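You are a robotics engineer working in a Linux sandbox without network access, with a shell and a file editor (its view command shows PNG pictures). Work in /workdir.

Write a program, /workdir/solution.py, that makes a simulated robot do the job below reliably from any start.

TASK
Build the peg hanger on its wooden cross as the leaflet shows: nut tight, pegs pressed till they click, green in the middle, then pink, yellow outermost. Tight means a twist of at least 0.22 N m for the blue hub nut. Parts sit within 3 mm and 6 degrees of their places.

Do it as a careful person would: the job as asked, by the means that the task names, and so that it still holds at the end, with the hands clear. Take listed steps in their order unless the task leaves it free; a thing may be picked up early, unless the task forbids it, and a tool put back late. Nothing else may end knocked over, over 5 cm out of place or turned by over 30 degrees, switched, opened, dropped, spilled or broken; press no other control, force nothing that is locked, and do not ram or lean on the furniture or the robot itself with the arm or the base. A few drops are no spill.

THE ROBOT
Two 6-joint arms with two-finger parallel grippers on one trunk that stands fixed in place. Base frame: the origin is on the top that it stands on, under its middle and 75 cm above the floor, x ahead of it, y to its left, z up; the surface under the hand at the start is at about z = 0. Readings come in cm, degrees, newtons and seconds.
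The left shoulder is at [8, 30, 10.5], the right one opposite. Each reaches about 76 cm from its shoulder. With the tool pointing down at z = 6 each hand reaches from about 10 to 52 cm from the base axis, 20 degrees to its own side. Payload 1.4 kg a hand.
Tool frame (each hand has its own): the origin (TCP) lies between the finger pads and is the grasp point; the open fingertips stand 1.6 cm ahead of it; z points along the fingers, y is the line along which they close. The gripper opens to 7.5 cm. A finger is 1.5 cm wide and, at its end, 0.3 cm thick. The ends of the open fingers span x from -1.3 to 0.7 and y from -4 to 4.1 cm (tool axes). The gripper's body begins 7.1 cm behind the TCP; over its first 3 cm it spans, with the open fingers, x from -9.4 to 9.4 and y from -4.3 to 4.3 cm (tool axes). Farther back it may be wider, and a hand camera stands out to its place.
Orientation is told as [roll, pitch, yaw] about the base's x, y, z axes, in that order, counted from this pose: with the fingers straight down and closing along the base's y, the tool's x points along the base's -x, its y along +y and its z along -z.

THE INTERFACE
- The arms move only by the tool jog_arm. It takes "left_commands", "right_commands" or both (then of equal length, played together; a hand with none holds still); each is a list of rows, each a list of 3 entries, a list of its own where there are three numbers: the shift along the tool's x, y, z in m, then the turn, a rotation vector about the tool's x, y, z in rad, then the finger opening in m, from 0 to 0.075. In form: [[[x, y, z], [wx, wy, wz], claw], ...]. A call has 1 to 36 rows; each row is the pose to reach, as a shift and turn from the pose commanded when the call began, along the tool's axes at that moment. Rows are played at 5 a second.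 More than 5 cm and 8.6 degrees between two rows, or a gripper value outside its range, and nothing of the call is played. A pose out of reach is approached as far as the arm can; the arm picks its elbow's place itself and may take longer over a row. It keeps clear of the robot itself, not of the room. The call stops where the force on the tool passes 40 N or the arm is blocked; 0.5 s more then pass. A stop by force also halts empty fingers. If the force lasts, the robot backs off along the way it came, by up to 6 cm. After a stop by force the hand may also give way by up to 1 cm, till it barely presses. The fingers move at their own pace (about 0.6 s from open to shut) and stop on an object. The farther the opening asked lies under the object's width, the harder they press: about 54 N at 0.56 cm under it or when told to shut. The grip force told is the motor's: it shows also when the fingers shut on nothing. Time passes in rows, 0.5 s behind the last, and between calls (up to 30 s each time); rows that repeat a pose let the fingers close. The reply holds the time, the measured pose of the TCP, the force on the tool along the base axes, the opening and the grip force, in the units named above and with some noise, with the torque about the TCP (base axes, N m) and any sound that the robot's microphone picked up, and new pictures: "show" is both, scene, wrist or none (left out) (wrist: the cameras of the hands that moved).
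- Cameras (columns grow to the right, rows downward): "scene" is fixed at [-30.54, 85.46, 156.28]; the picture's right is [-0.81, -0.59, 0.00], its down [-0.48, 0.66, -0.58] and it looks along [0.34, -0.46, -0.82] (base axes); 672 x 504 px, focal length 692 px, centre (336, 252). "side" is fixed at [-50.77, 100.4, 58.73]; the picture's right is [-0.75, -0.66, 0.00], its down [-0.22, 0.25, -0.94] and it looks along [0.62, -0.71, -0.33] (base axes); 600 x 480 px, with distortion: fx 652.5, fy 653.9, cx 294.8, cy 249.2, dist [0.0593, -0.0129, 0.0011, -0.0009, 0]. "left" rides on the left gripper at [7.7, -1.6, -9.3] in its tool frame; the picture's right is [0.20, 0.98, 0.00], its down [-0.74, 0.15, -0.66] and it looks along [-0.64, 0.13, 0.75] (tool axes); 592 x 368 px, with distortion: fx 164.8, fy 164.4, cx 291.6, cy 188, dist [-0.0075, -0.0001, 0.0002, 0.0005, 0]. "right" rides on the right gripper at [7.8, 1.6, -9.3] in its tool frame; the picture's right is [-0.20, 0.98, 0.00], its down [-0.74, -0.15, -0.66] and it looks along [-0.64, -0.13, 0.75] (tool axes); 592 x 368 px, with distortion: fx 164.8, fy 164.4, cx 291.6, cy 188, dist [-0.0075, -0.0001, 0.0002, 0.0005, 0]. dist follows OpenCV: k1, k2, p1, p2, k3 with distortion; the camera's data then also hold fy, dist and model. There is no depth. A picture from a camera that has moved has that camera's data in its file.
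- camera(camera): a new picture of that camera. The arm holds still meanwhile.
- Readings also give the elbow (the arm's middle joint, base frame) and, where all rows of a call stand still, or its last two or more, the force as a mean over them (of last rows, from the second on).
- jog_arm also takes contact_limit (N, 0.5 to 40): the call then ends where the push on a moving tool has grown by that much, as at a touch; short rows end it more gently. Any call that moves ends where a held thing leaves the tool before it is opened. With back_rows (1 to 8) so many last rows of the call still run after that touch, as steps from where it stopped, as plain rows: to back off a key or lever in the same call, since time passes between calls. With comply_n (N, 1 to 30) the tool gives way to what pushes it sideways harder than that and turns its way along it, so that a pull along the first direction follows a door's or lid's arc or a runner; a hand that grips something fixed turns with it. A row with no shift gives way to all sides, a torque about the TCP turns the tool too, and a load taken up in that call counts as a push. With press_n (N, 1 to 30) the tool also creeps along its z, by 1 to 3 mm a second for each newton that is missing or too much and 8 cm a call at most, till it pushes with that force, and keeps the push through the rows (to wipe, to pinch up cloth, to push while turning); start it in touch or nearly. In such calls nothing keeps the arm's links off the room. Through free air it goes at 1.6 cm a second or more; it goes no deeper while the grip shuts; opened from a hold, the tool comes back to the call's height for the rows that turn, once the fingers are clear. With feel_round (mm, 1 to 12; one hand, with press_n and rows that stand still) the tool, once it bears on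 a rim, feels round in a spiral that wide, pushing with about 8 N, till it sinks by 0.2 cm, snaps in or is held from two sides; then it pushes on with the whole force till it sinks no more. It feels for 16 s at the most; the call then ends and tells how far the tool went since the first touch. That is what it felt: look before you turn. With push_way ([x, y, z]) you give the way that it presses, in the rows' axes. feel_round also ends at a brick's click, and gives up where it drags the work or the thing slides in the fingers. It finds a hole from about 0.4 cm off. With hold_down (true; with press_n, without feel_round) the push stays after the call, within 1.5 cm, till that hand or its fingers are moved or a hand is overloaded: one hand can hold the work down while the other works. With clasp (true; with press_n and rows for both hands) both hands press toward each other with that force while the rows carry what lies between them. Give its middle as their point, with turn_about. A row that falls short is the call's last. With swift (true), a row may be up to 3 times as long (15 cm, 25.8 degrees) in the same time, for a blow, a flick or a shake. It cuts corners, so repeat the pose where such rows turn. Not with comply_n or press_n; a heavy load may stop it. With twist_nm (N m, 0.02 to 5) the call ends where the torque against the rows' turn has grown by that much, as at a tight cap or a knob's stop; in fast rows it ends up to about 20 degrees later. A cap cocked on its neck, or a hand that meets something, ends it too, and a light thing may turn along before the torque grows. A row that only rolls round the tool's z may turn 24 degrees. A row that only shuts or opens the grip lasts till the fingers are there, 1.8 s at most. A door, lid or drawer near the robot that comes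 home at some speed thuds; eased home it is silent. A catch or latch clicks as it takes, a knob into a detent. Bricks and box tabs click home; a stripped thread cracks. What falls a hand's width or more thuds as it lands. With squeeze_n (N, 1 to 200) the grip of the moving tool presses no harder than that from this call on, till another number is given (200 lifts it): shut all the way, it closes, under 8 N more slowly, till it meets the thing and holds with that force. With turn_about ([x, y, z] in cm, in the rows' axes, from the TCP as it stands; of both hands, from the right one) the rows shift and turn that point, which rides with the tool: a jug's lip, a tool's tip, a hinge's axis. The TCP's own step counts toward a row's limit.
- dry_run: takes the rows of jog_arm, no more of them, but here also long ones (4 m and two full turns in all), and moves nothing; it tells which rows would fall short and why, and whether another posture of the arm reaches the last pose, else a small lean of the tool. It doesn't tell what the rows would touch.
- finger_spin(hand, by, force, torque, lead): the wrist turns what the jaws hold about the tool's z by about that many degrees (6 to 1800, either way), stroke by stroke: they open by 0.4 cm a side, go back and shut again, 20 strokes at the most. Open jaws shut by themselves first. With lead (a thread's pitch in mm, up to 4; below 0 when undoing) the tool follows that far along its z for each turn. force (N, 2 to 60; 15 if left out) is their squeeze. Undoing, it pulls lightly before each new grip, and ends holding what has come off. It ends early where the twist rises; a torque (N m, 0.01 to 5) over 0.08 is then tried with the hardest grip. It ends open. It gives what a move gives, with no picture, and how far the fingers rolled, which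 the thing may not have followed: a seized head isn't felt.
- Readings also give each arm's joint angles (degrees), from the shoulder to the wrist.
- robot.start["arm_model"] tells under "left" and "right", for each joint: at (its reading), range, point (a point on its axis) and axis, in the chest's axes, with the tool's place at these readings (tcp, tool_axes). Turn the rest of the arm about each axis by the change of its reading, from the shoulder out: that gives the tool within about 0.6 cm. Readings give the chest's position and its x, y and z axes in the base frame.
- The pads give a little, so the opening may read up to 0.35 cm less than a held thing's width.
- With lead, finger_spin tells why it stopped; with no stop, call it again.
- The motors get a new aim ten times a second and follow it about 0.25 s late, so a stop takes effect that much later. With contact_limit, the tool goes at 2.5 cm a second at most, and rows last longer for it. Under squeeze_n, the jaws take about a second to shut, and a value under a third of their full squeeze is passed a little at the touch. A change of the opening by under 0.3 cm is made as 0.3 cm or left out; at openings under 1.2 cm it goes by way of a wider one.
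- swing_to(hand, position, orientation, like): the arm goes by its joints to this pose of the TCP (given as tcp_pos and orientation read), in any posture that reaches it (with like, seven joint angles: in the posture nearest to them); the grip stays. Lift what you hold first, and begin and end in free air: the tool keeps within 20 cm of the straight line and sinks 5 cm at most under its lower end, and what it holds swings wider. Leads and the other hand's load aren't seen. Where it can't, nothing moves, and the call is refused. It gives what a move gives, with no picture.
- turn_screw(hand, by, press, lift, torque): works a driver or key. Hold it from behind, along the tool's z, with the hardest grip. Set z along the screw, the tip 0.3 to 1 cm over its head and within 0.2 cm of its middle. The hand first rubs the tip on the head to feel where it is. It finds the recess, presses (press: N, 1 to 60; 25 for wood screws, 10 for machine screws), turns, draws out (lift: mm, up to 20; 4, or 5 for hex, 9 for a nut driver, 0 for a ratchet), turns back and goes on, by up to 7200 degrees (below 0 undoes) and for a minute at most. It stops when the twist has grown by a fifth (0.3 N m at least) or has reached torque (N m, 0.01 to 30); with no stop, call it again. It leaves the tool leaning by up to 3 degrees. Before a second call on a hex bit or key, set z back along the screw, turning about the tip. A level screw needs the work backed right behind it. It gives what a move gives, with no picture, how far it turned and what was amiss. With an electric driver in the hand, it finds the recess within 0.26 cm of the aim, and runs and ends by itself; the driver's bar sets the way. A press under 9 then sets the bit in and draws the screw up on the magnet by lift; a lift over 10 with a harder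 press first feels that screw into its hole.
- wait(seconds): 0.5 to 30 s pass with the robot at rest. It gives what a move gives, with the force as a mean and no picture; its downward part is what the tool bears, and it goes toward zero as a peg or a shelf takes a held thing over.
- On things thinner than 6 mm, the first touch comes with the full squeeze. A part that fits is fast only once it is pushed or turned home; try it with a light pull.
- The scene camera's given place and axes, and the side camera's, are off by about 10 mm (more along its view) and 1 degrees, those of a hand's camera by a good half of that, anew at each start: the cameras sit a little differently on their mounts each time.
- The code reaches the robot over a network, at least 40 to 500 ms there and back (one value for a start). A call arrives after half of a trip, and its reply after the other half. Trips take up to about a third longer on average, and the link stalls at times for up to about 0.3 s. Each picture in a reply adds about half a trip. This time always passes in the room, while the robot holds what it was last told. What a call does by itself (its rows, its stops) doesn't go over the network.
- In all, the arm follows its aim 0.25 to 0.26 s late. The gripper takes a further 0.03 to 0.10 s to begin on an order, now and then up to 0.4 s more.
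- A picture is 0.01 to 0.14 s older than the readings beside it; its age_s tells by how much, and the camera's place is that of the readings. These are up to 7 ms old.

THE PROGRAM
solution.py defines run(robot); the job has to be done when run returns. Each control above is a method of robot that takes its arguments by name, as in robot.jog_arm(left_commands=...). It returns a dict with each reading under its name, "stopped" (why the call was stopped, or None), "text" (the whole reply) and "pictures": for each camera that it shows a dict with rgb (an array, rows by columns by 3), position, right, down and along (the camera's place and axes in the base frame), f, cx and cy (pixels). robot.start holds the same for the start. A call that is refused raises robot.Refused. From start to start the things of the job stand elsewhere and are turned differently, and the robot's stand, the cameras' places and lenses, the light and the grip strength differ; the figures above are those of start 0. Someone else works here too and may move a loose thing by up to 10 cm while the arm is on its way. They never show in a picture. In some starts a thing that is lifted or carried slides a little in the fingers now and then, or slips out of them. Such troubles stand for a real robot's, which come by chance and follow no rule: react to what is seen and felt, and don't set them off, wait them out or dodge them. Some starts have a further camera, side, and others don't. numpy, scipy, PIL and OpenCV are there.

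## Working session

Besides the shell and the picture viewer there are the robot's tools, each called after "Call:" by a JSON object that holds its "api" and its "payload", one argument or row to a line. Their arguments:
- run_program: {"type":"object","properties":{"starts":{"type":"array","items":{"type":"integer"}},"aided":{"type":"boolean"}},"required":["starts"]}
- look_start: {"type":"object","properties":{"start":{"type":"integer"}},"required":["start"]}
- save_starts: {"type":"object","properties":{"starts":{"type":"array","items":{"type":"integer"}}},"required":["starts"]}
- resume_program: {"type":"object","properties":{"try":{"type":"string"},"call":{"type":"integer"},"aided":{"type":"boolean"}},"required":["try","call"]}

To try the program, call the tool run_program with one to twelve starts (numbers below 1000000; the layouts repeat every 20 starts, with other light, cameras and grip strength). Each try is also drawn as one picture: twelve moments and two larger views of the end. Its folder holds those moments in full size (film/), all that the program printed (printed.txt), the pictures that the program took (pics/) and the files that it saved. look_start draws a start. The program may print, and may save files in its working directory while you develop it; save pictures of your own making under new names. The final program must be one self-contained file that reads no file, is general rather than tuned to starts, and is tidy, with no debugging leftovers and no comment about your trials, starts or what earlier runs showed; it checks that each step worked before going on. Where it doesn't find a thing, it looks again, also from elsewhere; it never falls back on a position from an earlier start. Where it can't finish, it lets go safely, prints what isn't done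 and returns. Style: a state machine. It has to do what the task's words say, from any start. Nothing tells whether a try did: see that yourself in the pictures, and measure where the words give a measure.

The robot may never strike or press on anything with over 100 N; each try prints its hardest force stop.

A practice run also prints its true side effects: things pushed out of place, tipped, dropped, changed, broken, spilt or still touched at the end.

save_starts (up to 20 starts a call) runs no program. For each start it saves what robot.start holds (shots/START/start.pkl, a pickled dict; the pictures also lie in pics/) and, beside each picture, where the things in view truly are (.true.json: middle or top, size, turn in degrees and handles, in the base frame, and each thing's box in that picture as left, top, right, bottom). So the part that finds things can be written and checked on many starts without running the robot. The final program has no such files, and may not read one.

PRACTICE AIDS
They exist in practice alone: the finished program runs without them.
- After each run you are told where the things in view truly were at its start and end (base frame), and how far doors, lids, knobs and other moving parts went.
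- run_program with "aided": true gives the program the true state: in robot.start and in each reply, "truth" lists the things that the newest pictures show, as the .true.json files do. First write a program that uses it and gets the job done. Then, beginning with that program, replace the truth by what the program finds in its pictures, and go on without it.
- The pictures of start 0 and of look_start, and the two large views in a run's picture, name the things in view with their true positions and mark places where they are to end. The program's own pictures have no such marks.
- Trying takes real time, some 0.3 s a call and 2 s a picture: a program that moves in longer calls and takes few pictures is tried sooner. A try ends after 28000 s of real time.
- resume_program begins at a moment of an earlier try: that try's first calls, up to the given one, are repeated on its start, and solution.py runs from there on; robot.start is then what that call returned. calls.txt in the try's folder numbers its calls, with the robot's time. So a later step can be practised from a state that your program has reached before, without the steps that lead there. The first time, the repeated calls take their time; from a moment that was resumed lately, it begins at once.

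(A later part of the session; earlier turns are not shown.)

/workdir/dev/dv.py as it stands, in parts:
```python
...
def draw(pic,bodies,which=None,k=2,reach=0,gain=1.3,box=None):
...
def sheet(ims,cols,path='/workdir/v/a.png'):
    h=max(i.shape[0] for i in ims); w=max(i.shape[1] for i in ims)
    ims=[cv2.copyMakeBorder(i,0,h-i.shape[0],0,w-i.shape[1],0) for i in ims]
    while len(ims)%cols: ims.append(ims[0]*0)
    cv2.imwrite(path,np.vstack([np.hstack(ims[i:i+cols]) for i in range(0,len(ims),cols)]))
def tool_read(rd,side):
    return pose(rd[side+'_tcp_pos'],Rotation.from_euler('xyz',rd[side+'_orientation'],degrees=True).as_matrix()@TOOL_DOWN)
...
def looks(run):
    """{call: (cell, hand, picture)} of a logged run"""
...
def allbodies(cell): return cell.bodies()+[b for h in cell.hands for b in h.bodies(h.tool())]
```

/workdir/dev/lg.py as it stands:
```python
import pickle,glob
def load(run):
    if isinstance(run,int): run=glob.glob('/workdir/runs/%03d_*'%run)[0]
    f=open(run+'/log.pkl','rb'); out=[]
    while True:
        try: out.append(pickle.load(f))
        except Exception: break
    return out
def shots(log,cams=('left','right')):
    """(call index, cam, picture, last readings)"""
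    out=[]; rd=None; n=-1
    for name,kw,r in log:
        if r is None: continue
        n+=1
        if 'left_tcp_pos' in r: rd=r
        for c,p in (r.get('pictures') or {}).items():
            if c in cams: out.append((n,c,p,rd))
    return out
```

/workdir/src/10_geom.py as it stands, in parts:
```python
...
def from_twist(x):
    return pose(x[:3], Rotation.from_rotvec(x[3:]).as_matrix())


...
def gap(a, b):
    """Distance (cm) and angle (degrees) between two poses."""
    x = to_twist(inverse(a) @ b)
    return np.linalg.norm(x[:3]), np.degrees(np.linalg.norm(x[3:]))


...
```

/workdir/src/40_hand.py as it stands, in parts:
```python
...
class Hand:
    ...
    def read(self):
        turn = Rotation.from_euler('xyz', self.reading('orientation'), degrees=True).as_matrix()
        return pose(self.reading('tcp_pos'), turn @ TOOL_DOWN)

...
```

```bash
cd /workdir && grep -v "   look " runs/007_start0/printed.txt | cut -c1-230 | sed -n '108,215p'
```

```text
      part [-0.02 -0.03  1.45]
   put 93 t 164.0 err [-0.01 -0.08  0.96] ang 0.4 F [0.6, -0.7, 1.9] M [0.04, -0.08, 0.02] w 3.27 54.2  []
   inhand2 sup 0.70 hits 65 [ 0.   -0.02  0.02] [0.1  0.52 0.  ] truth [ 0.  0. 12.] yaw -154.0 tilt 0 | est [-0.01 -0.06 11.98] yaw -120.2 tilt 0.2
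      part [-0.02 -0.06  0.98]
   at 98 t 171.8 err [-0.   -0.04 -0.1 ] ang 0.5 F [-2.3, 2.0, -1.0] M [0.0, -0.01, -0.03] w 4.97 0.1  []
   part sup 0.82 hits 45 [-0.02  0.01 -0.1 ] [0.5 0.3 0. ] truth [ 0.  -0.1 12. ] yaw -154.0 tilt 0 | est [-0.   -0.05 11.89] yaw -120.2 tilt 0.4
   spin 100 t 206.9  F [-1.4, 1.1, 0.1] M [0.0, -0.06, -0.02] w 3.29 20.8 the arm has no room for the strokes ['fingers rolled: 183.0', 'strokes: 5', 'stopped: the arm has no room for the strokes']
[46.3, 21.1, 0.0, 79.9, 78.6, 86.8, -117.7] [ 0.36  0.24 12.52] 0.49126716177384594
   part sup 0.73 hits 35 [0.07 0.04 0.  ] [-0.4 -0.2 -0. ] truth [ 0.   0.  11.9] yaw 26.0 tilt 0 | est [ 0.07  0.05 11.82] yaw -0.0 tilt 0.5
[([35.0, 4.0, 11.9], 26.0), ([35.0, 4.0, 5.9], -93.0)]
arm 0.92 truth [-0.2 -7.1  9.3] yaw -90.0 tilt 0 | est [-0.23 -7.17  9.29] yaw -90.1 tilt 0.0
arm 0.88 truth [0.2 7.2 9.3] yaw 90.0 tilt 0 | est [0.14 7.21 9.31] yaw 90.3 tilt 0.1
arm 0.69 truth [ 7.2 -0.1  9.3] yaw 0.0 tilt 0 | est [ 7.11 -0.14  9.27] yaw 0.7 tilt 0.1
arm 0.89 truth [-7.1  0.2  9.3] yaw -180.0 tilt 0 | est [-7.19  0.21  9.24] yaw -179.7 tilt 0.4
nut 0.82 truth [ 0.   0.  11.9] yaw 26.0 tilt 0 | est [-0.01  0.06 11.84] yaw -0.0 tilt 0.1
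watch [-1.57 25.6   6.72] 69
TAKE green peg right cost 1.3 grasp [ 0.55 -0.    3.95] [-0.5   0.   -0.87] seat [-0.01  0.06 12.54]
   part sup 1.00 hits 70 [-0.01  0.03 -0.  ] [ 0.2  0.1 -1.3] truth [  6.5 -25.    4.5] yaw -90.0 tilt 0 | est [  6.52 -25.     4.5 ] yaw -91.3 tilt 0.2
   over 111 t 237.5 err [0.17 0.02 0.25] ang 0.4 F [2.5, -0.5, 0.6] M [-0.02, 0.02, 0.01] w 3.51 0.0  []
   near 112 t 239.3 err [0.09 0.06 0.02] ang 0.3 F [-0.4, 1.0, 0.5] M [0.0, -0.02, 0.0] w 3.51 0.1  []
   at 113 t 240.4 err [-0.13 -0.03 -0.1 ] ang 0.3 F [-0.7, -0.3, 1.0] M [-0.01, 0.0, -0.01] w 3.51 0.0  []
   part sup 0.97 hits 56 [-0.03 -0.05 -0.02] [0.  0.3 0.5] truth [  6.5 -25.    4.5] yaw -90.0 tilt 0 | est [  6.47 -24.98   4.48] yaw -90.7 tilt 0.4
   shut 114 t 242.2 err [-0.19 -0.06 -0.21] ang 0.2 F [1.2, -0.1, -0.1] M [0.01, 0.06, 0.0] w 1.22 53.9  []
   grip offset [-0.16 -0.15 -0.12] [-0.3 -0.1 -0.6]
   lift1 115 t 243.5  F [-1.9, 0.1, -0.7] M [-0.02, -0.02, -0.03] w 1.22 54.6  []
   lift2 116 t 244.9  F [-1.3, -0.4, -1.1] M [-0.02, -0.05, -0.01] w 1.22 54.0  []
   hover 117 t 248.2 err [-0.01 -0.02  0.41] ang 0.9 F [-1.0, -0.5, -1.4] M [0.03, 0.0, 0.01] w 1.22 54.0  []
   inhand2 sup 0.70 hits 30 [-0.02 -0.03 -0.05] [ 0.09  0.03 -0.03] truth [ 0.2 -0.1 17.9] yaw -90.0 tilt 2 | est [ 0.19 -0.1  17.95] yaw -90.0 tilt 1.2
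   down 1.5 119 t 250.5 err [ 0.04 -0.    0.09] ang 0.1 F [-2.3, -4.2, -2.1] M [0.03, -0.02, 0.07] w 1.22 54.0  []
   down 1.2 120 t 251.4 err [ 0.08  0.03 -0.2 ] ang 0.3 F [0.8, -0.4, 0.9] M [-0.02, 0.0, 0.01] w 1.22 54.4  []
   down 1.1 121 t 252.4 err [ 0.09 -0.08 -0.31] ang 0.5 F [4.6, 3.1, 2.7] M [-0.02, 0.03, -0.02] w 1.22 54.1  []
   inhand2 sup 0.81 hits 44 [-0.01  0.01 -0.  ] [ 0.17  0.3  -0.09] truth [ 0.   0.1 16.2] yaw -90.0 tilt 0 | est [ 0.01  0.01 16.36] yaw -90.1 tilt 0.8
      part [ 0.01 -0.09  0.73]
   put 123 t 255.3 err [-0.06 -0.03  0.08] ang 0.4 F [2.0, 1.7, 3.5] M [-0.08, 0.01, 0.0] w 1.22 54.3  []
   inhand2 sup 0.76 hits 42 [-0.   -0.    0.01] [ 0.17  0.16 -0.06] truth [ 0.   0.  15.7] yaw -90.0 tilt 1 | est [-0.04  0.   15.76] yaw -90.1 tilt 0.7
      part [ 0.01 -0.06  0.12]
   press 10 {} 126 t 258.4  F [0.9, -0.4, 8.0] M [-0.13, 0.05, -0.03] w 1.22 54.0  []
      part [-0.03 -0.01  0.03]
   press 18 {} 127 t 260.4  F [-1.2, -2.3, 12.8] M [-0.44, 0.17, 0.03] w 1.22 54.2  ['heard: snap']
      part [-0.06  0.02 -0.21]
   press 28 {} 128 t 262.4  F [-2.0, -7.1, 20.1] M [-0.51, 0.49, 0.02] w 1.22 53.9  []
      part [-0.01  0.24 -0.35]
   press 28 {'feel_round': 4} 129 t 279.3  F [-1.2, -0.9, 9.7] M [-0.39, 0.31, -0.04] w 1.22 54.3  ['the right tool went since the first touch: [0.01, -0.02, 0.04]']
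      part [ 0.07  0.04 -0.18]
   inhand2 sup 0.84 hits 49 [ 0.05  0.02 -0.01] [-0.1   0.04  0.05] truth [-0.2 -0.1 15.6] yaw -88.0 tilt 4 | est [-0.16 -0.19 15.61] yaw -88.7 tilt 7.2
   open 132 t 281.8  F [0.8, -0.1, 3.2] M [0.05, -0.03, 0.01] w 2.62 0.1  []
   part sup 0.87 hits 67 [ 0.07 -0.01  0.02] [-1.9 -0.2 -0.1] truth [ 0.   0.1 15.6] yaw -88.0 tilt 0 | est [-0.07 -0.24 15.63] yaw -88.8 tilt 6.4
TAKE pink peg right cost 0.9 grasp [ 0.5  -0.    4.06] [-0.31  0.   -0.95] seat [-0.23 -6.82  9.49]
   part sup 1.00 hits 70 [-0.01 -0.03  0.09] [-0.   1.9  0.7] truth [ -7.5 -19.    4.5] yaw -90.0 tilt 0 | est [ -7.53 -19.09   4.59] yaw -89.3 tilt 1.9
   over 135 t 290.6 err [ 0.06 -0.14 -0.09] ang 0.5 F [-0.8, 1.2, 0.8] M [-0.05, 0.03, -0.06] w 3.51 0.0  []
   near 136 t 292.3 err [ 0.01 -0.1   0.2 ] ang 0.6 F [-1.4, -0.5, -0.7] M [-0.04, -0.03, -0.05] w 3.51 0.1  []
   at 137 t 293.5 err [-0.02  0.   -0.05] ang 0.1 F [-0.2, -0.6, 1.1] M [-0.03, -0.02, 0.04] w 3.51 0.0  []
   part sup 0.96 hits 66 [ 0.01  0.01 -0.06] [ 0.1  0.1 -1.6] truth [ -7.5 -19.    4.5] yaw -90.0 tilt 0 | est [ -7.52 -19.11   4.52] yaw -91.0 tilt 1.9
   shut 138 t 295.1 err [ 0.02  0.02 -0.14] ang 0.1 F [-0.6, -0.6, 0.3] M [-0.04, -0.02, -0.01] w 1.22 54.1  []
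   grip offset [ 0.    0.03 -0.09] [0.7 0.  1.5]
   lift1 139 t 296.5  F [1.9, 0.2, -0.3] M [0.04, 0.01, -0.01] w 1.22 54.1  []
   lift2 140 t 297.8  F [1.0, -0.7, -2.0] M [0.0, -0.03, 0.02] w 1.22 54.5  []
   hover 141 t 300.4 err [-0.01  0.03  0.48] ang 1.0 F [-1.7, -1.0, -1.4] M [0.05, 0.0, 0.02] w 1.22 53.8  []
   inhand2 sup 0.95 hits 53 [-0.04  0.02 -0.09] [-0.05  0.44  0.  ] truth [-0.1 -6.6 14.8] yaw -89.0 tilt 2 | est [-0.19 -6.86 14.96] yaw -90.4 tilt 0.9
   down 1.5 143 t 302.6 err [ 0.01 -0.03  0.23] ang 0.1 F [0.0, -0.5, 0.5] M [-0.02, 0.01, 0.0] w 1.22 53.8  []
   down 1.2 144 t 303.6 err [-0.01 -0.05 -0.14] ang 0.3 F [-0.7, 0.3, 0.2] M [0.04, 0.0, -0.03] w 1.22 54.4  []
   down 1.1 145 t 304.5 err [0.02 0.04 0.03] ang 0.3 F [-0.3, -0.2, -0.1] M [-0.03, 0.0, 0.0] w 1.22 54.2  []
   inhand2 sup 0.90 hits 52 [ 0.   -0.01  0.02] [ 0.15  0.21 -0.04] truth [-0.2 -6.5 13.6] yaw -89.0 tilt 2 | est [-0.24 -6.74 13.69] yaw -89.9 tilt 0.4
      part [-0.    0.06  1.1 ]
   put 147 t 307.5 err [0.01 0.   0.69] ang 0.5 F [-0.9, -1.7, -0.1] M [0.01, 0.01, -0.03] w 1.22 53.6 stopped in row 6 (right hand): the force on the tool changed []
   inhand2 sup 0.91 hits 52 [-0.02  0.    0.02] [ 0.18  0.07 -0.09] truth [-0.2 -6.6 13.2] yaw -89.0 tilt 2 | est [-0.26 -6.76 13.26] yaw -89.8 tilt 0.7
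      part [0.01 0.05 0.67]
   press 10 {} 150 t 310.9  F [2.1, 0.5, 7.1] M [-0.03, 0.09, 0.02] w 1.22 54.2  []
      part [-0.03  0.18  0.04]
   press 18 {} 151 t 312.8  F [-1.1, -2.0, 16.6] M [-0.21, 0.14, 0.03] w 1.22 54.3  ['heard: snap']
      part [ 0.02  0.2  -0.16]
   press 28 {} 152 t 314.8  F [-2.0, -4.7, 23.0] M [-0.48, 0.17, 0.08] w 1.22 53.8  []
      part [ 0.1   0.28 -0.32]
   press 28 {'feel_round': 4} 153 t 331.7  F [-0.1, -1.0, 11.4] M [-0.25, 0.08, 0.12] w 1.22 53.6  ['the right tool went since the first touch: [-0.03, -0.05, 0.02]']
      part [ 0.05  0.17 -0.16]
   inhand2 sup 0.91 hits 52 [-0.01 -0.   -0.02] [ 0.26  0.66 -0.04] truth [-0.3 -6.7 12.5] yaw -90.0 tilt 4 | est [-0.38 -6.87 12.53] yaw -90.3 tilt 5.4
   open 156 t 334.2  F [0.2, 0.4, 0.7] M [0.01, -0.05, -0.01] w 2.62 0.1  []
   part sup 0.89 hits 65 [ 0.08 -0.09  0.03] [-2.8 -2.1 -1.2] truth [-0.3 -6.7 12.5] yaw -91.0 tilt 1 | est [-0.32 -6.84 12.57] yaw -91.6 tilt 1.9
TAKE pink peg right cost 1.5 grasp [ 0.54 -0.    3.97] [-0.45  0.   -0.89] seat [0.14 6.86 9.51]
   part sup 0.97 hits 74 [-0.12 -0.03  0.  ] [-0.2  1.1  0.5] truth [ -7.5 -31.    4.5] yaw -90.0 tilt 0 | est [ -7.51 -30.94   4.5 ] yaw -89.5 tilt 1.2
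   over 159 t 342.2 err [-0.1   0.08  0.07] ang 0.3 F [1.6, -0.2, 1.6] M [-0.04, 0.04, 0.0] w 3.51 0.0  []
   near 160 t 344.0 err [-0.05  0.02 -0.03] ang 0.3 F [-0.2, 0.1, 1.5] M [-0.04, 0.02, 0.02] w 3.51 0.0  []
   at 161 t 345.1 err [-0.07 -0.04 -0.03] ang 0.4 F [-0.6, 0.1, -1.2] M [-0.04, 0.02, -0.01] w 3.51 0.0  []
   part sup 0.90 hits 82 [-0.04  0.02 -0.  ] [ 0.3 -0.1 -1.6] truth [ -7.5 -31.    4.5] yaw -90.0 tilt 0 | est [ -7.51 -30.89   4.5 ] yaw -91.1 tilt 1.1
   shut 162 t 346.9 err [-0.08 -0.02 -0.05] ang 0.5 F [-0.4, 0.1, 0.5] M [0.0, 0.02, -0.02] w 1.22 54.0  []
   grip offset [-0.08 -0.07 -0.02] [1.  0.5 1.4]
   lift1 163 t 348.4  F [-0.2, 0.1, 0.0] M [-0.01, -0.03, -0.01] w 1.22 53.6  []
   lift2 164 t 349.8  F [-1.0, -0.6, -1.5] M [-0.01, -0.06, -0.05] w 1.22 53.7  []
   hover 165 t 354.7 err [-0.04 -0.25  0.43] ang 0.7 F [-1.9, -1.8, -1.4] M [-0.01, -0.03, 0.0] w 1.19 54.0  []
   inhand2 sup 0.72 hits 66 [0.08 0.03 0.06] [0.2  0.37 0.01] truth [ 0.1  6.6 14.6] yaw -90.0 tilt 1 | est [ 0.13  6.48 14.73] yaw -89.9 tilt 1.0
   down 1.5 167 t 356.9 err [ 0.21  0.02 -0.  ] ang 0.4 F [-4.5, -5.0, -2.5] M [-0.03, -0.02, 0.04] w 1.19 53.3  []
   down 1.2 168 t 357.9 err [-0.01  0.18 -0.38] ang 0.4 F [2.2, 2.7, 2.6] M [-0.02, 0.0, 0.02] w 1.19 53.7  []
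   down 1.1 169 t 358.8 err [ 0.03  0.08 -0.21] ang 0.2 F [2.0, 1.4, 0.9] M [0.01, -0.04, 0.03] w 1.19 54.1  []
   inhand2 sup 0.82 hits 61 [0.   0.02 0.05] [ 0.04 -0.28  0.07] truth [ 0.1  7.1 13.3] yaw -89.0 tilt 1 | est [ 0.05  7.03 13.42] yaw -89.5 tilt 0.3
      part [-0.11  0.19  0.82]
   put 171 t 361.9 err [-0.12  0.12  0.76] ang 1.0 F [0.3, 0.7, 0.8] M [0.01, -0.01, -0.01] w 1.19 54.0 stopped in row 6 (right hand): the force on the tool changed []
   inhand2 sup 0.74 hits 64 [ 0.05 -0.04 -0.05] [ 0.17 -0.14 -0.07] truth [ 0.1  7.1 13.3] yaw -89.0 tilt 0 | est [ 0.07  6.9  13.41] yaw -89.4 tilt 1.2
      part [-0.04  0.1   0.8 ]
   press 10 {} 174 t 365.1  F [0.5, 0.4, 2.4] M [-0.06, 0.02, 0.03] w 1.19 54.3  []
      part [-0.03  0.01  0.05]
   press 18 {} 175 t 367.1  F [-2.6, -4.4, 9.1] M [-0.14, 0.07, -0.01] w 1.22 54.1  []
      part [-0.06  0.18 -0.14]
   press 28 {} 176 t 369.0  F [-3.1, -5.9, 19.2] M [-0.46, 0.2, 0.02] w 1.22 53.9  ['heard: snap']
      part [-0.04  0.34 -0.34]
   press 28 {'feel_round': 4} 177 t 385.9  F [-0.2, 0.6, 10.3] M [-0.46, 0.15, -0.01] w 1.22 53.8  ['the right tool went since the first touch: [0.03, -0.03, 0.05]']
      part [ 0.13  0.06 -0.15]
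   inhand2 sup 0.78 hits 63 [-0.04 -0.03  0.06] [-0.13  1.14  0.09] truth [ 0.   6.8 12.5] yaw -88.0 tilt 4 | est [ 0.03  6.68 12.54] yaw -88.7 tilt 6.3
   open 180 t 388.4  F [2.2, 3.1, 8.4] M [-1.03, 0.1, -0.05] w 2.62 0.0  []
```

```bash
cd /workdir && ls runs/007_start0/pics | sed -n '1,200p' | tr '\n' ' ' | cut -c1-2500; python -c "
import json
d=json.load(open('shots/0/pics/000_scene.true.json'))
for x in d['things']: print(x)
print([k for k in d])
" | cut -c1-300
```

```text
000_left.json 000_left.png 000_right.json 000_right.png 000_scene.json 000_scene.png 000_side.json 000_side.png 001_left.json 001_left.png 003_left.json 003_left.png 004_right.json 004_right.png 006_right.json 006_right.png 007_right.json 007_right.png 009_left.json 009_left.png 013_left.json 013_left.png 018_left.json 018_left.png 019_right.json 019_right.png 023_left.json 023_left.png 024_right.json 024_right.png 027_left.json 027_left.png 028_right.json 028_right.png 030_left.json 030_left.png 031_left.json 031_left.png 035_left.json 035_left.png 040_left.json 040_left.png 042_right.json 042_right.png 045_left.json 045_left.png 046_right.json 046_right.png 050_left.json 050_left.png 051_right.json 051_right.png 053_left.json 053_left.png 055_left.json 055_left.png 059_left.json 059_left.png 064_left.json 064_left.png 066_right.json 066_right.png 069_left.json 069_left.png 070_right.json 070_right.png 073_left.json 073_left.png 074_right.json 074_right.png 077_left.json 077_left.png 078_left.json 078_left.png 082_left.json 082_left.png 087_left.json 087_left.png 088_right.json 088_right.png 092_left.json 092_left.png 093_right.json 093_right.png 096_left.json 096_left.png 097_right.json 097_right.png 099_left.json 099_left.png 102_left.json 102_left.png 105_left.json 105_left.png 110_left.json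 110_left.png 112_right.json 112_right.png 115_left.json 115_left.png 116_right.json 116_right.png 117_left.json 117_left.png 118_right.json 118_right.png 123_left.json 123_left.png 124_right.json 124_right.png 127_left.json 127_left.png 128_right.json 128_right.png 130_left.json 130_left.png 131_left.json 131_left.png 134_left.json 134_left.png 135_right.json 135_right.png 136_left.json 136_left.png 138_right.json 138_right.png 141_right.json 141_right.png 146_right.json 146_right.png 147_left.json 147_left.png 150_right.json 150_right.png 151_left.json 151_left.png 153_right.json 153_right.png 154_left.json 154_left.png 161_right.json 161_right.png 162_left.json 162_left.png 164_right.json 164_right.png 165_right.json 165_right.png 168_right.json 168_right.png 173_right.json 173_right.png 174_left.json 174_left.png 177_right.json 177_right.png 178_left.json 178_left.png 180_right.json 180_right.png 181_left.json 181_left.png 188_right.json 188_right.png 189_left.json 189_left.png 191_right.json 191_right.png 192_right.json 192_right.png 195_right.json 195_right.png 200_right.json 200_right.png 201_left.json 201_left.png 204_right.json 204_right.png 205_left.json 2
{'name': 'white hanger arm', 'centre': [23.5, 37.0, 1.8], 'size': [11.1, 1.6, 2.0], 'yaw': 17.0, 'tilt': 0, 'foot_top_z': [0.8, 2.8], 'box': [267, 373, 310, 392]}
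{'name': 'white hanger arm', 'centre': [44.4, 22.4, 2.4], 'size': [11.1, 1.6, 2.0], 'yaw': 170.0, 'tilt': 8, 'foot_top_z': [0.6, 4.2], 'box': [251, 287, 276, 310]}
{'name': 'white hanger arm', 'centre': [38.2, 31.0, 2.7], 'size': [11.1, 1.6, 2.0], 'yaw': 0.0, 'tilt': 0, 'foot_top_z': [1.7, 3.7], 'box': [241, 320, 276, 346]}
{'name': 'white hanger arm', 'centre': [28.2, 24.8, 1.8], 'size': [11.1, 1.6, 2.0], 'yaw': 97.0, 'tilt': 0, 'foot_top_z': [0.8, 2.8], 'box': [292, 325, 313, 355]}
{'name': 'blue hub nut', 'centre': [39.2, 45.8, 1.5], 'size': [5.8, 5.8, 3.0], 'yaw': -36.0, 'tilt': 0, 'foot_top_z': [0.0, 3.0], 'box': [205, 366, 229, 388]}
{'name': 'green hanger peg', 'centre': [41.5, -21.0, 4.5], 'size': [2.1, 1.3, 6.2], 'yaw': -90.0, 'tilt': 0, 'foot_top_z': [1.4, 7.6], 'box': [362, 184, 370, 201]}
{'name': 'pink hanger peg', 'centre': [27.5, -15.0, 4.5], 'size': [2.1, 1.3, 6.2], 'yaw': -90.0, 'tilt': 0, 'foot_top_z': [1.4, 7.6], 'box': [391, 220, 399, 237]}
{'name': 'pink hanger peg', 'centre': [27.5, -27.0, 4.5], 'size': [2.1, 1.3, 6.2], 'yaw': -90.0, 'tilt': 0, 'foot_top_z': [1.4, 7.6], 'box': [414, 193, 422, 210]}
{'name': 'pink hanger peg', 'centre': [34.5, -21.0, 4.5], 'size': [2.1, 1.3, 6.2], 'yaw': -90.0, 'tilt': 0, 'foot_top_z': [1.4, 7.6], 'box': [382, 195, 390, 212]}
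{'name': 'pink hanger peg', 'centre': [41.5, -27.0, 4.5], 'size': [2.1, 1.3, 6.2], 'yaw': -90.0, 'tilt': 0, 'foot_top_z': [1.4, 7.6], 'box': [374, 172, 382, 189]}
{'name': 'yellow hanger peg', 'centre': [27.5, -21.0, 4.5], 'size': [2.1, 1.3, 6.2], 'yaw': -90.0, 'tilt': 0, 'foot_top_z': [1.4, 7.6], 'box': [403, 206, 411, 224]}
{'name': 'yellow hanger peg', 'centre': [34.5, -15.0, 4.5], 'size': [2.1, 1.3, 6.2], 'yaw': -90.0, 'tilt': 0, 'foot_top_z': [1.4, 7.6], 'box': [370, 209, 378, 226]}
{'name': 'yellow hanger peg', 'centre': [34.5, -27.0, 4.5], 'size': [2.1, 1.3, 6.2], 'yaw': -90.0, 'tilt': 0, 'foot_top_z': [1.4, 7.6], 'box': [394, 182, 402, 199]}
{'name': 'yellow hanger peg', 'centre': [41.5, -15.0, 4.5], 'size': [2.1, 1.3, 6.2], 'yaw': -90.0, 'tilt': 0, 'foot_top_z': [1.4, 7.6], 'box': [350, 197, 358, 215]}
{'name': 'blue hanger hub', 'centre': [35.0, 4.0, 5.9], 'size': [9.2, 9.2, 9.4], 'yaw': -90.0, 'tilt': 0, 'foot_top_z': [1.2, 10.6], 'box': [314, 240, 349, 271]}
{'name': 'pale blue wash basin', 'centre': [58.0, -48.7, 5.0], 'size': [30.0, 29.0, 10.0], 'yaw': -90.0, 'tilt': 0, 'foot_top_z': [0.0, 10.0], 'box': [311, 60, 433, 164]}
['time_s', 'things']
```

```bash
cd /workdir && export OMP_NUM_THREADS=1 && cat up.py && python - <<'E'
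exec(open('dev/dv.py').read())
L=looks(7)
print(sorted(L))
ims=[]
for n in (83,91,101,113,122,154):
    k=min(L,key=lambda m:abs(m-n)); cell,h,p=L[k]
    ims.append(draw(p,allbodies(cell),which=[],k=3,box=(200,70,400,250)))
sheet(ims,3)
E
```

```text
import sys,cv2,numpy as np
def up(src,dst,box=None,k=2,rot=False):
    im=cv2.imread(src) if isinstance(src,str) else src
    if box: im=im[box[1]:box[3],box[0]:box[2]]
    im=cv2.resize(im,None,fx=k,fy=k,interpolation=cv2.INTER_CUBIC)
    if rot: im=im[::-1,::-1]
    if dst: cv2.imwrite(dst,im)
    return im
if __name__=='__main__':
    a=sys.argv
    up(a[1],a[2],[int(x) for x in a[4:8]] if len(a)>7 else None,float(a[3]),rot=len(a)in(5,9))
[1, 2, 3, 4, 5, 6, 9, 13, 14, 17, 18, 20, 21, 23, 24, 27, 31, 32, 35, 36, 39, 40, 42, 43, 46, 50, 51, 54, 55, 57, 58, 60, 61, 64, 68, 69, 72, 73, 75, 76, 78, 80, 83, 87, 88, 91, 92, 93, 94, 98, 99, 101, 102, 104, 105, 107, 108, 109, 110, 113, 117, 118, 121, 122, 124, 125, 130, 131, 133, 134, 137, 141, 142, 145, 146, 148, 149, 154, 155, 157, 158, 161, 165, 166, 169, 170, 172, 173, 178, 179, 181, 182, 185, 189, 190, 193, 194, 196, 197, 202, 203, 205, 206, 209, 213, 214, 217, 218, 220, 221, 226, 227, 229]
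```

View /workdir/v/a.png

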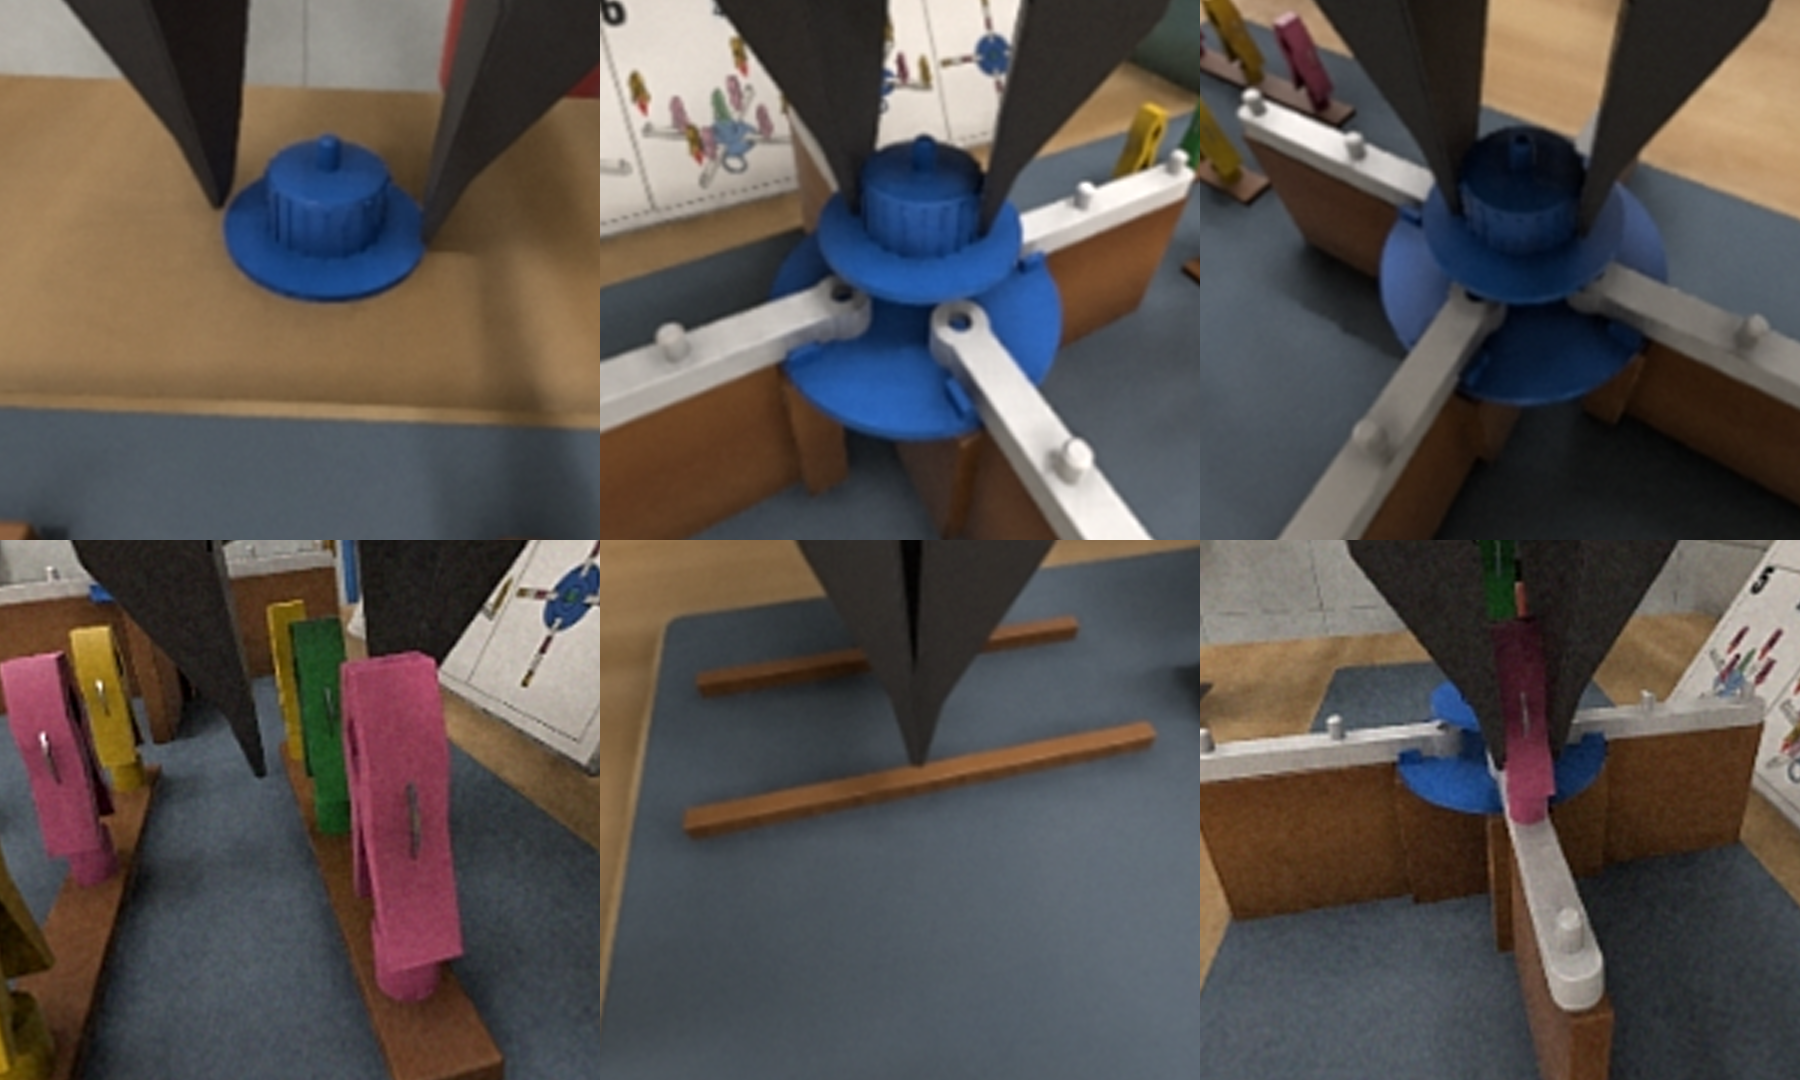

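```bash
cd /workdir && export OMP_NUM_THREADS=1 && cat > dev/t9.py <<'E'
exec(open('dev/dv.py').read())
log=lg.load(int(sys.argv[1])); n=-1; cmd={}
for name,kw,r in log:
    if r is None: continue
    n+=1
    if name=='start':
        for s in('left','right'): cmd[s]=tool_read(r,s)
        prev=r; continue
    if 'left_tcp_pos' not in r: continue
    for s in('left','right'):
        rows=kw.get(s+'_commands')
        if rows:
            d,w,o=rows[-1]; tw_=from_twist(np.r_[np.array(d)*100,w]); cmd[s]=cmd[s]@tw_
            now=tool_read(r,s); was=tool_read(prev,s); alt=was@tw_
            if int(sys.argv[2])<=n<=int(sys.argv[3]):
                print(n,s[0],len(rows),'dt %.1f'%(r['time']-prev['time']),'move',(alt[:3,3]-was[:3,3]).round(2),'e_acc',(now[:3,3]-cmd[s][:3,3]).round(2),'%.1f'%gap(now,cmd[s])[1],'e_rel',(now[:3,3]-alt[:3,3]).round(2),'F',r[s+'_contact_force'],{k:v for k,v in kw.items() if 'comm' not in k and k!='show'},'STOP' if r['stopped'] else '')
    prev=r
E
python dev/t9.py 7 1 78
```

```text
1 l 8 dt 5.7 move [ -9.58 -17.2    4.24] e_acc [ 0.02  0.07 -0.38] 0.3 e_rel [ 0.02  0.07 -0.38] F [0.3, -0.5, 1.2] {} 
2 l 7 dt 4.2 move [ 4.84 16.35 -1.93] e_acc [ 0.07 -0.08 -0.08] 0.4 e_rel [ 0.08 -0.15  0.37] F [-1.0, 0.1, 0.3] {} 
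3 r 9 dt 3.0 move [-9.11 22.53  3.61] e_acc [-0.12 -0.08 -0.23] 0.4 e_rel [-0.12 -0.1  -0.22] F [1.3, 0.8, 0.9] {} 
4 r 7 dt 4.1 move [  4.83 -13.71  -1.69] e_acc [-0.06 -0.12  0.09] 0.3 e_rel [ 0.09 -0.04  0.33] F [-1.5, -0.2, -1.2] {} 
5 r 19 dt 5.9 move [-13.85   2.51  -6.97] e_acc [ 0.04 -0.02  0.1 ] 0.3 e_rel [0.07 0.13 0.08] F [-1.0, -1.7, -0.1] {} 
6 l 5 dt 2.5 move [ 1.52  2.14 -7.3 ] e_acc [ 0.11 -0.19  0.03] 0.4 e_rel [ 0.04 -0.16  0.12] F [0.4, 0.0, 0.2] {} 
7 l 1 dt 1.4 move [-0.09  0.24 -1.41] e_acc [ 0.02 -0.19  0.05] 0.7 e_rel [-0.09 -0.    0.02] F [1.2, -0.3, 0.5] {} 
8 l 2 dt 1.4 move [ 0.07  0.01 -1.62] e_acc [ 0.1  -0.15  0.19] 0.4 e_rel [0.11 0.04 0.15] F [0.9, -0.3, 0.9] {'contact_limit': 12} 
9 l 2 dt 1.1 move [-0.11 -0.04 -0.65] e_acc [ 0.09 -0.11  0.19] 0.5 e_rel [-0.01  0.04 -0.  ] F [-0.7, 0.2, 0.8] {} 
10 l 1 dt 1.5 move [0. 0. 0.] e_acc [ 0.08 -0.09  0.17] 0.5 e_rel [-0.01  0.02 -0.02] F [-0.1, -0.3, 1.2] {} 
11 l 3 dt 1.4 move [ 0.01 -0.    1.5 ] e_acc [-0.21 -0.13 -0.29] 0.5 e_rel [-0.28 -0.04 -0.46] F [-0.1, -0.1, -2.6] {} 
12 l 2 dt 1.1 move [ 0.3  -0.08  2.45] e_acc [-0.11 -0.03 -0.33] 0.6 e_rel [ 0.08  0.09 -0.03] F [-0.8, 0.3, -1.1] {} 
13 l 12 dt 3.2 move [  3.89 -27.05   5.61] e_acc [-0.04  0.08 -0.  ] 0.3 e_rel [0.13 0.12 0.37] F [-1.2, 1.7, -1.5] {} 
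15 l 2 dt 2.1 move [-0.18 -0.16 -0.94] e_acc [-0.02  0.08 -0.02] 0.4 e_rel [ 0.02  0.01 -0.02] F [0.9, -0.7, 0.3] {} 
16 l 1 dt 1.0 move [-0.02 -0.01 -0.46] e_acc [ 0.01  0.14 -0.09] 0.5 e_rel [ 0.03  0.05 -0.06] F [2.8, -1.3, 1.9] {} 
17 l 1 dt 0.9 move [-0.03 -0.05 -0.09] e_acc [ 0.02  0.13 -0.22] 0.7 e_rel [ 0.01 -0.01 -0.13] F [1.1, -0.7, 1.1] {} 
19 l 7 dt 3.4 move [-0.11 -0.02 -1.21] e_acc [-0.02  0.13 -0.02] 0.6 e_rel [-0.03 -0.    0.2 ] F [2.0, -0.3, 1.6] {'contact_limit': 6} 
22 l 1 dt 2.2 move [0. 0. 0.] e_acc [-0.03  0.14 -0.16] 0.4 e_rel [-0.01  0.01 -0.14] F [0.8, -1.2, 1.1] {} 
23 l 3 dt 1.3 move [0.01 0.01 3.  ] e_acc [-0.08  0.16 -0.29] 0.2 e_rel [-0.06  0.03 -0.13] F [0.3, 0.1, -1.0] {} 
24 l 10 dt 3.8 move [ 5.46 18.24 -6.29] e_acc [ 0.03 -0.04  0.27] 0.5 e_rel [ 0.06 -0.19  0.57] F [-2.5, 0.1, -0.3] {} 
25 l 2 dt 1.5 move [-0.07  0.29 -2.18] e_acc [-0.08 -0.11  0.53] 0.3 e_rel [-0.12 -0.09  0.27] F [0.4, 0.4, 0.4] {} 
26 l 2 dt 1.5 move [ 0.11  0.08 -1.87] e_acc [-0.04 -0.09  0.44] 0.5 e_rel [ 0.02  0.02 -0.09] F [-0.5, -0.2, 0.2] {'contact_limit': 12} 
27 l 2 dt 1.2 move [-0.02 -0.02 -0.41] e_acc [-0.03 -0.04  0.35] 0.4 e_rel [ 0.01  0.06 -0.09] F [0.2, 0.4, -0.5] {} 
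28 l 1 dt 1.9 move [0. 0. 0.] e_acc [-0.05 -0.07  0.34] 0.4 e_rel [-0.02 -0.03 -0.01] F [-0.6, -0.1, 0.6] {} 
29 l 4 dt 1.6 move [0.01 0.   1.5 ] e_acc [-0.1  -0.07 -0.2 ] 0.1 e_rel [-0.05 -0.   -0.54] F [-4.5, -0.3, -0.6] {} 
30 l 2 dt 1.1 move [0.05 0.02 2.71] e_acc [-0.03 -0.12 -0.21] 0.4 e_rel [ 0.07 -0.06 -0.01] F [-2.3, 0.3, -1.1] {} 
31 l 17 dt 4.2 move [-10.67 -12.61   5.83] e_acc [ 0.07 -0.    0.37] 0.5 e_rel [0.06 0.11 0.49] F [-1.7, -0.1, -0.5] {} 
33 l 3 dt 2.4 move [-0.13 -0.15 -1.1 ] e_acc [ 0.08 -0.09  0.16] 0.2 e_rel [-0.   -0.08 -0.21] F [0.4, -0.7, 0.5] {} 
34 l 1 dt 0.9 move [-0.    0.08 -0.26] e_acc [-0.   -0.07 -0.08] 0.8 e_rel [-0.08  0.02 -0.24] F [1.6, -2.2, 1.8] {} 
35 l 1 dt 0.9 move [ 0.08 -0.02  0.09] e_acc [-0.09 -0.03 -0.13] 0.8 e_rel [-0.09  0.04 -0.05] F [-0.9, 1.1, -0.8] {} 
37 l 1 dt 1.9 move [ 0.19  0.33 -0.03] e_acc [ 0.03 -0.04 -0.11] 0.6 e_rel [ 0.11 -0.01  0.01] F [0.1, -1.1, -1.2] {} 
38 l 8 dt 2.4 move [-0.13  0.01 -1.41] e_acc [-0.06 -0.11  0.31] 0.3 e_rel [-0.08 -0.08  0.42] F [-1.1, 0.5, 1.9] {'contact_limit': 6} 
41 l 1 dt 2.3 move [0. 0. 0.] e_acc [-0.14 -0.09  0.15] 0.3 e_rel [-0.08  0.02 -0.16] F [2.0, -1.6, 0.4] {} 
42 l 3 dt 1.4 move [0.03 0.   3.  ] e_acc [-0.11 -0.14  0.  ] 0.3 e_rel [ 0.03 -0.05 -0.15] F [1.6, -0.3, 1.2] {} 
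43 l 10 dt 3.7 move [-6.53 13.68 -6.46] e_acc [-0.1   0.01  0.35] 0.5 e_rel [-0.05  0.13  0.35] F [-1.3, -0.4, 0.4] {} 
44 l 2 dt 1.9 move [-0.09  1.03 -1.85] e_acc [-0.07 -0.09  0.23] 0.5 e_rel [ 0.01 -0.11 -0.11] F [-0.1, -1.0, 0.2] {} 
45 l 2 dt 1.3 move [-0.04  0.11 -1.49] e_acc [-0.1  -0.04  0.24] 0.3 e_rel [-0.04  0.06  0.01] F [-0.5, 0.8, 0.7] {'contact_limit': 12} 
46 l 2 dt 1.1 move [ 0.03 -0.06 -0.51] e_acc [-0.03 -0.07  0.3 ] 0.3 e_rel [ 0.07 -0.03  0.05] F [-0.1, 1.3, 2.7] {} 
47 l 1 dt 1.5 move [0. 0. 0.] e_acc [ 0.29 -0.05  0.28] 0.8 e_rel [ 0.32  0.02 -0.02] F [0.1, 0.0, 2.0] {} 
48 l 3 dt 1.3 move [ 0.03 -0.    1.5 ] e_acc [-0.15  0.   -0.25] 0.3 e_rel [-0.43  0.05 -0.52] F [0.5, -0.1, -0.8] {} 
49 l 2 dt 1.1 move [ 0.06 -0.05  2.5 ] e_acc [-0.1  -0.   -0.23] 0.6 e_rel [ 0.04 -0.01  0.01] F [1.2, 1.2, -1.6] {} 
50 l 20 dt 5.3 move [ -0.85 -20.86   6.62] e_acc [0.06 0.09 0.07] 0.3 e_rel [0.04 0.12 0.37] F [-0.6, 0.4, -1.5] {} 
52 l 3 dt 2.3 move [-0.1  -0.12 -1.  ] e_acc [0.05 0.09 0.22] 0.3 e_rel [-0.01  0.    0.15] F [1.3, -1.6, 0.8] {} 
53 l 2 dt 1.1 move [ 0.01 -0.   -0.62] e_acc [0.06 0.04 0.24] 0.4 e_rel [ 0.01 -0.05  0.02] F [0.5, -0.2, 1.5] {} 
54 l 1 dt 1.0 move [-0.01  0.05 -0.17] e_acc [0.08 0.01 0.23] 0.2 e_rel [ 0.01 -0.03 -0.01] F [0.3, -0.7, 0.7] {} 
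56 l 8 dt 3.5 move [ 0.    0.05 -1.47] e_acc [ 0.11 -0.03  0.43] 0.2 e_rel [ 0.03 -0.03  0.2 ] F [1.5, -1.7, 2.9] {'contact_limit': 6} 
59 l 1 dt 2.5 move [0. 0. 0.] e_acc [-0.03  0.06  0.07] 0.2 e_rel [-0.14  0.09 -0.36] F [0.6, -0.1, 0.4] {} 
60 l 3 dt 1.3 move [0.03 0.   3.  ] e_acc [-0.05  0.16 -0.24] 0.4 e_rel [-0.02  0.09 -0.31] F [0.1, -0.2, -0.4] {} 
61 l 17 dt 6.5 move [-2.8  33.24 -6.3 ] e_acc [-0.03 -0.04  0.1 ] 0.2 e_rel [ 0.02 -0.22  0.2 ] F [-0.6, 0.6, 0.6] {} 
62 l 2 dt 1.6 move [ 0.03  0.06 -1.65] e_acc [0.09 0.01 0.26] 0.3 e_rel [0.12 0.04 0.17] F [-0.7, -0.5, 0.1] {} 
63 l 2 dt 1.4 move [-0.15 -0.04 -1.77] e_acc [ 0.11 -0.06  0.14] 0.4 e_rel [ 0.01 -0.06 -0.12] F [0.4, 0.6, 0.2] {'contact_limit': 12} 
64 l 2 dt 1.1 move [-0.02  0.06 -0.38] e_acc [ 0.02 -0.13  0.16] 0.2 e_rel [-0.08 -0.07  0.01] F [-0.8, 0.8, 0.7] {} 
65 l 1 dt 1.5 move [0. 0. 0.] e_acc [ 0.05 -0.09  0.11] 0.2 e_rel [ 0.03  0.04 -0.05] F [-0.6, -0.2, -0.3] {} 
66 l 3 dt 1.4 move [ 0.03 -0.    1.5 ] e_acc [-0.15 -0.12 -0.25] 0.5 e_rel [-0.21 -0.04 -0.35] F [0.7, 0.3, -1.0] {} 
67 l 2 dt 1.1 move [0.24 0.07 2.4 ] e_acc [-0.12 -0.06 -0.18] 0.6 e_rel [0.02 0.06 0.07] F [1.5, -0.4, -1.1] {} 
68 l 20 dt 4.9 move [ 10.51 -41.38   6.52] e_acc [0.2  0.02 0.21] 0.6 e_rel [0.09 0.03 0.44] F [0.4, 0.8, -0.4] {} 
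70 l 3 dt 2.2 move [-0.19 -0.01 -1.1 ] e_acc [ 0.1   0.08 -0.06] 0.2 e_rel [-0.11  0.07 -0.26] F [-2.0, 1.9, -1.2] {} 
71 l 1 dt 0.9 move [ 0.1  -0.07 -0.21] e_acc [0.02 0.02 0.13] 0.3 e_rel [-0.07 -0.05  0.19] F [3.5, -3.4, 2.0] {} 
72 l 1 dt 0.9 move [ 0.07  0.05 -0.34] e_acc [ 0.07  0.   -0.26] 0.4 e_rel [ 0.05 -0.02 -0.39] F [0.7, 0.1, 0.1] {} 
74 l 6 dt 3.0 move [-0.03  0.14 -1.04] e_acc [ 0.01 -0.08 -0.07] 0.5 e_rel [-0.05 -0.08  0.19] F [1.5, -1.1, 1.7] {'contact_limit': 6} 
77 l 1 dt 2.3 move [0. 0. 0.] e_acc [ 0.01  0.01 -0.18] 0.3 e_rel [ 0.    0.09 -0.11] F [1.1, -1.4, 0.7] {} 
78 l 4 dt 1.5 move [0.02 0.01 2.99] e_acc [ 0.01  0.01 -0.01] 0.2 e_rel [-0.01  0.01  0.17] F [-1.8, 1.3, -0.7] {} 
```

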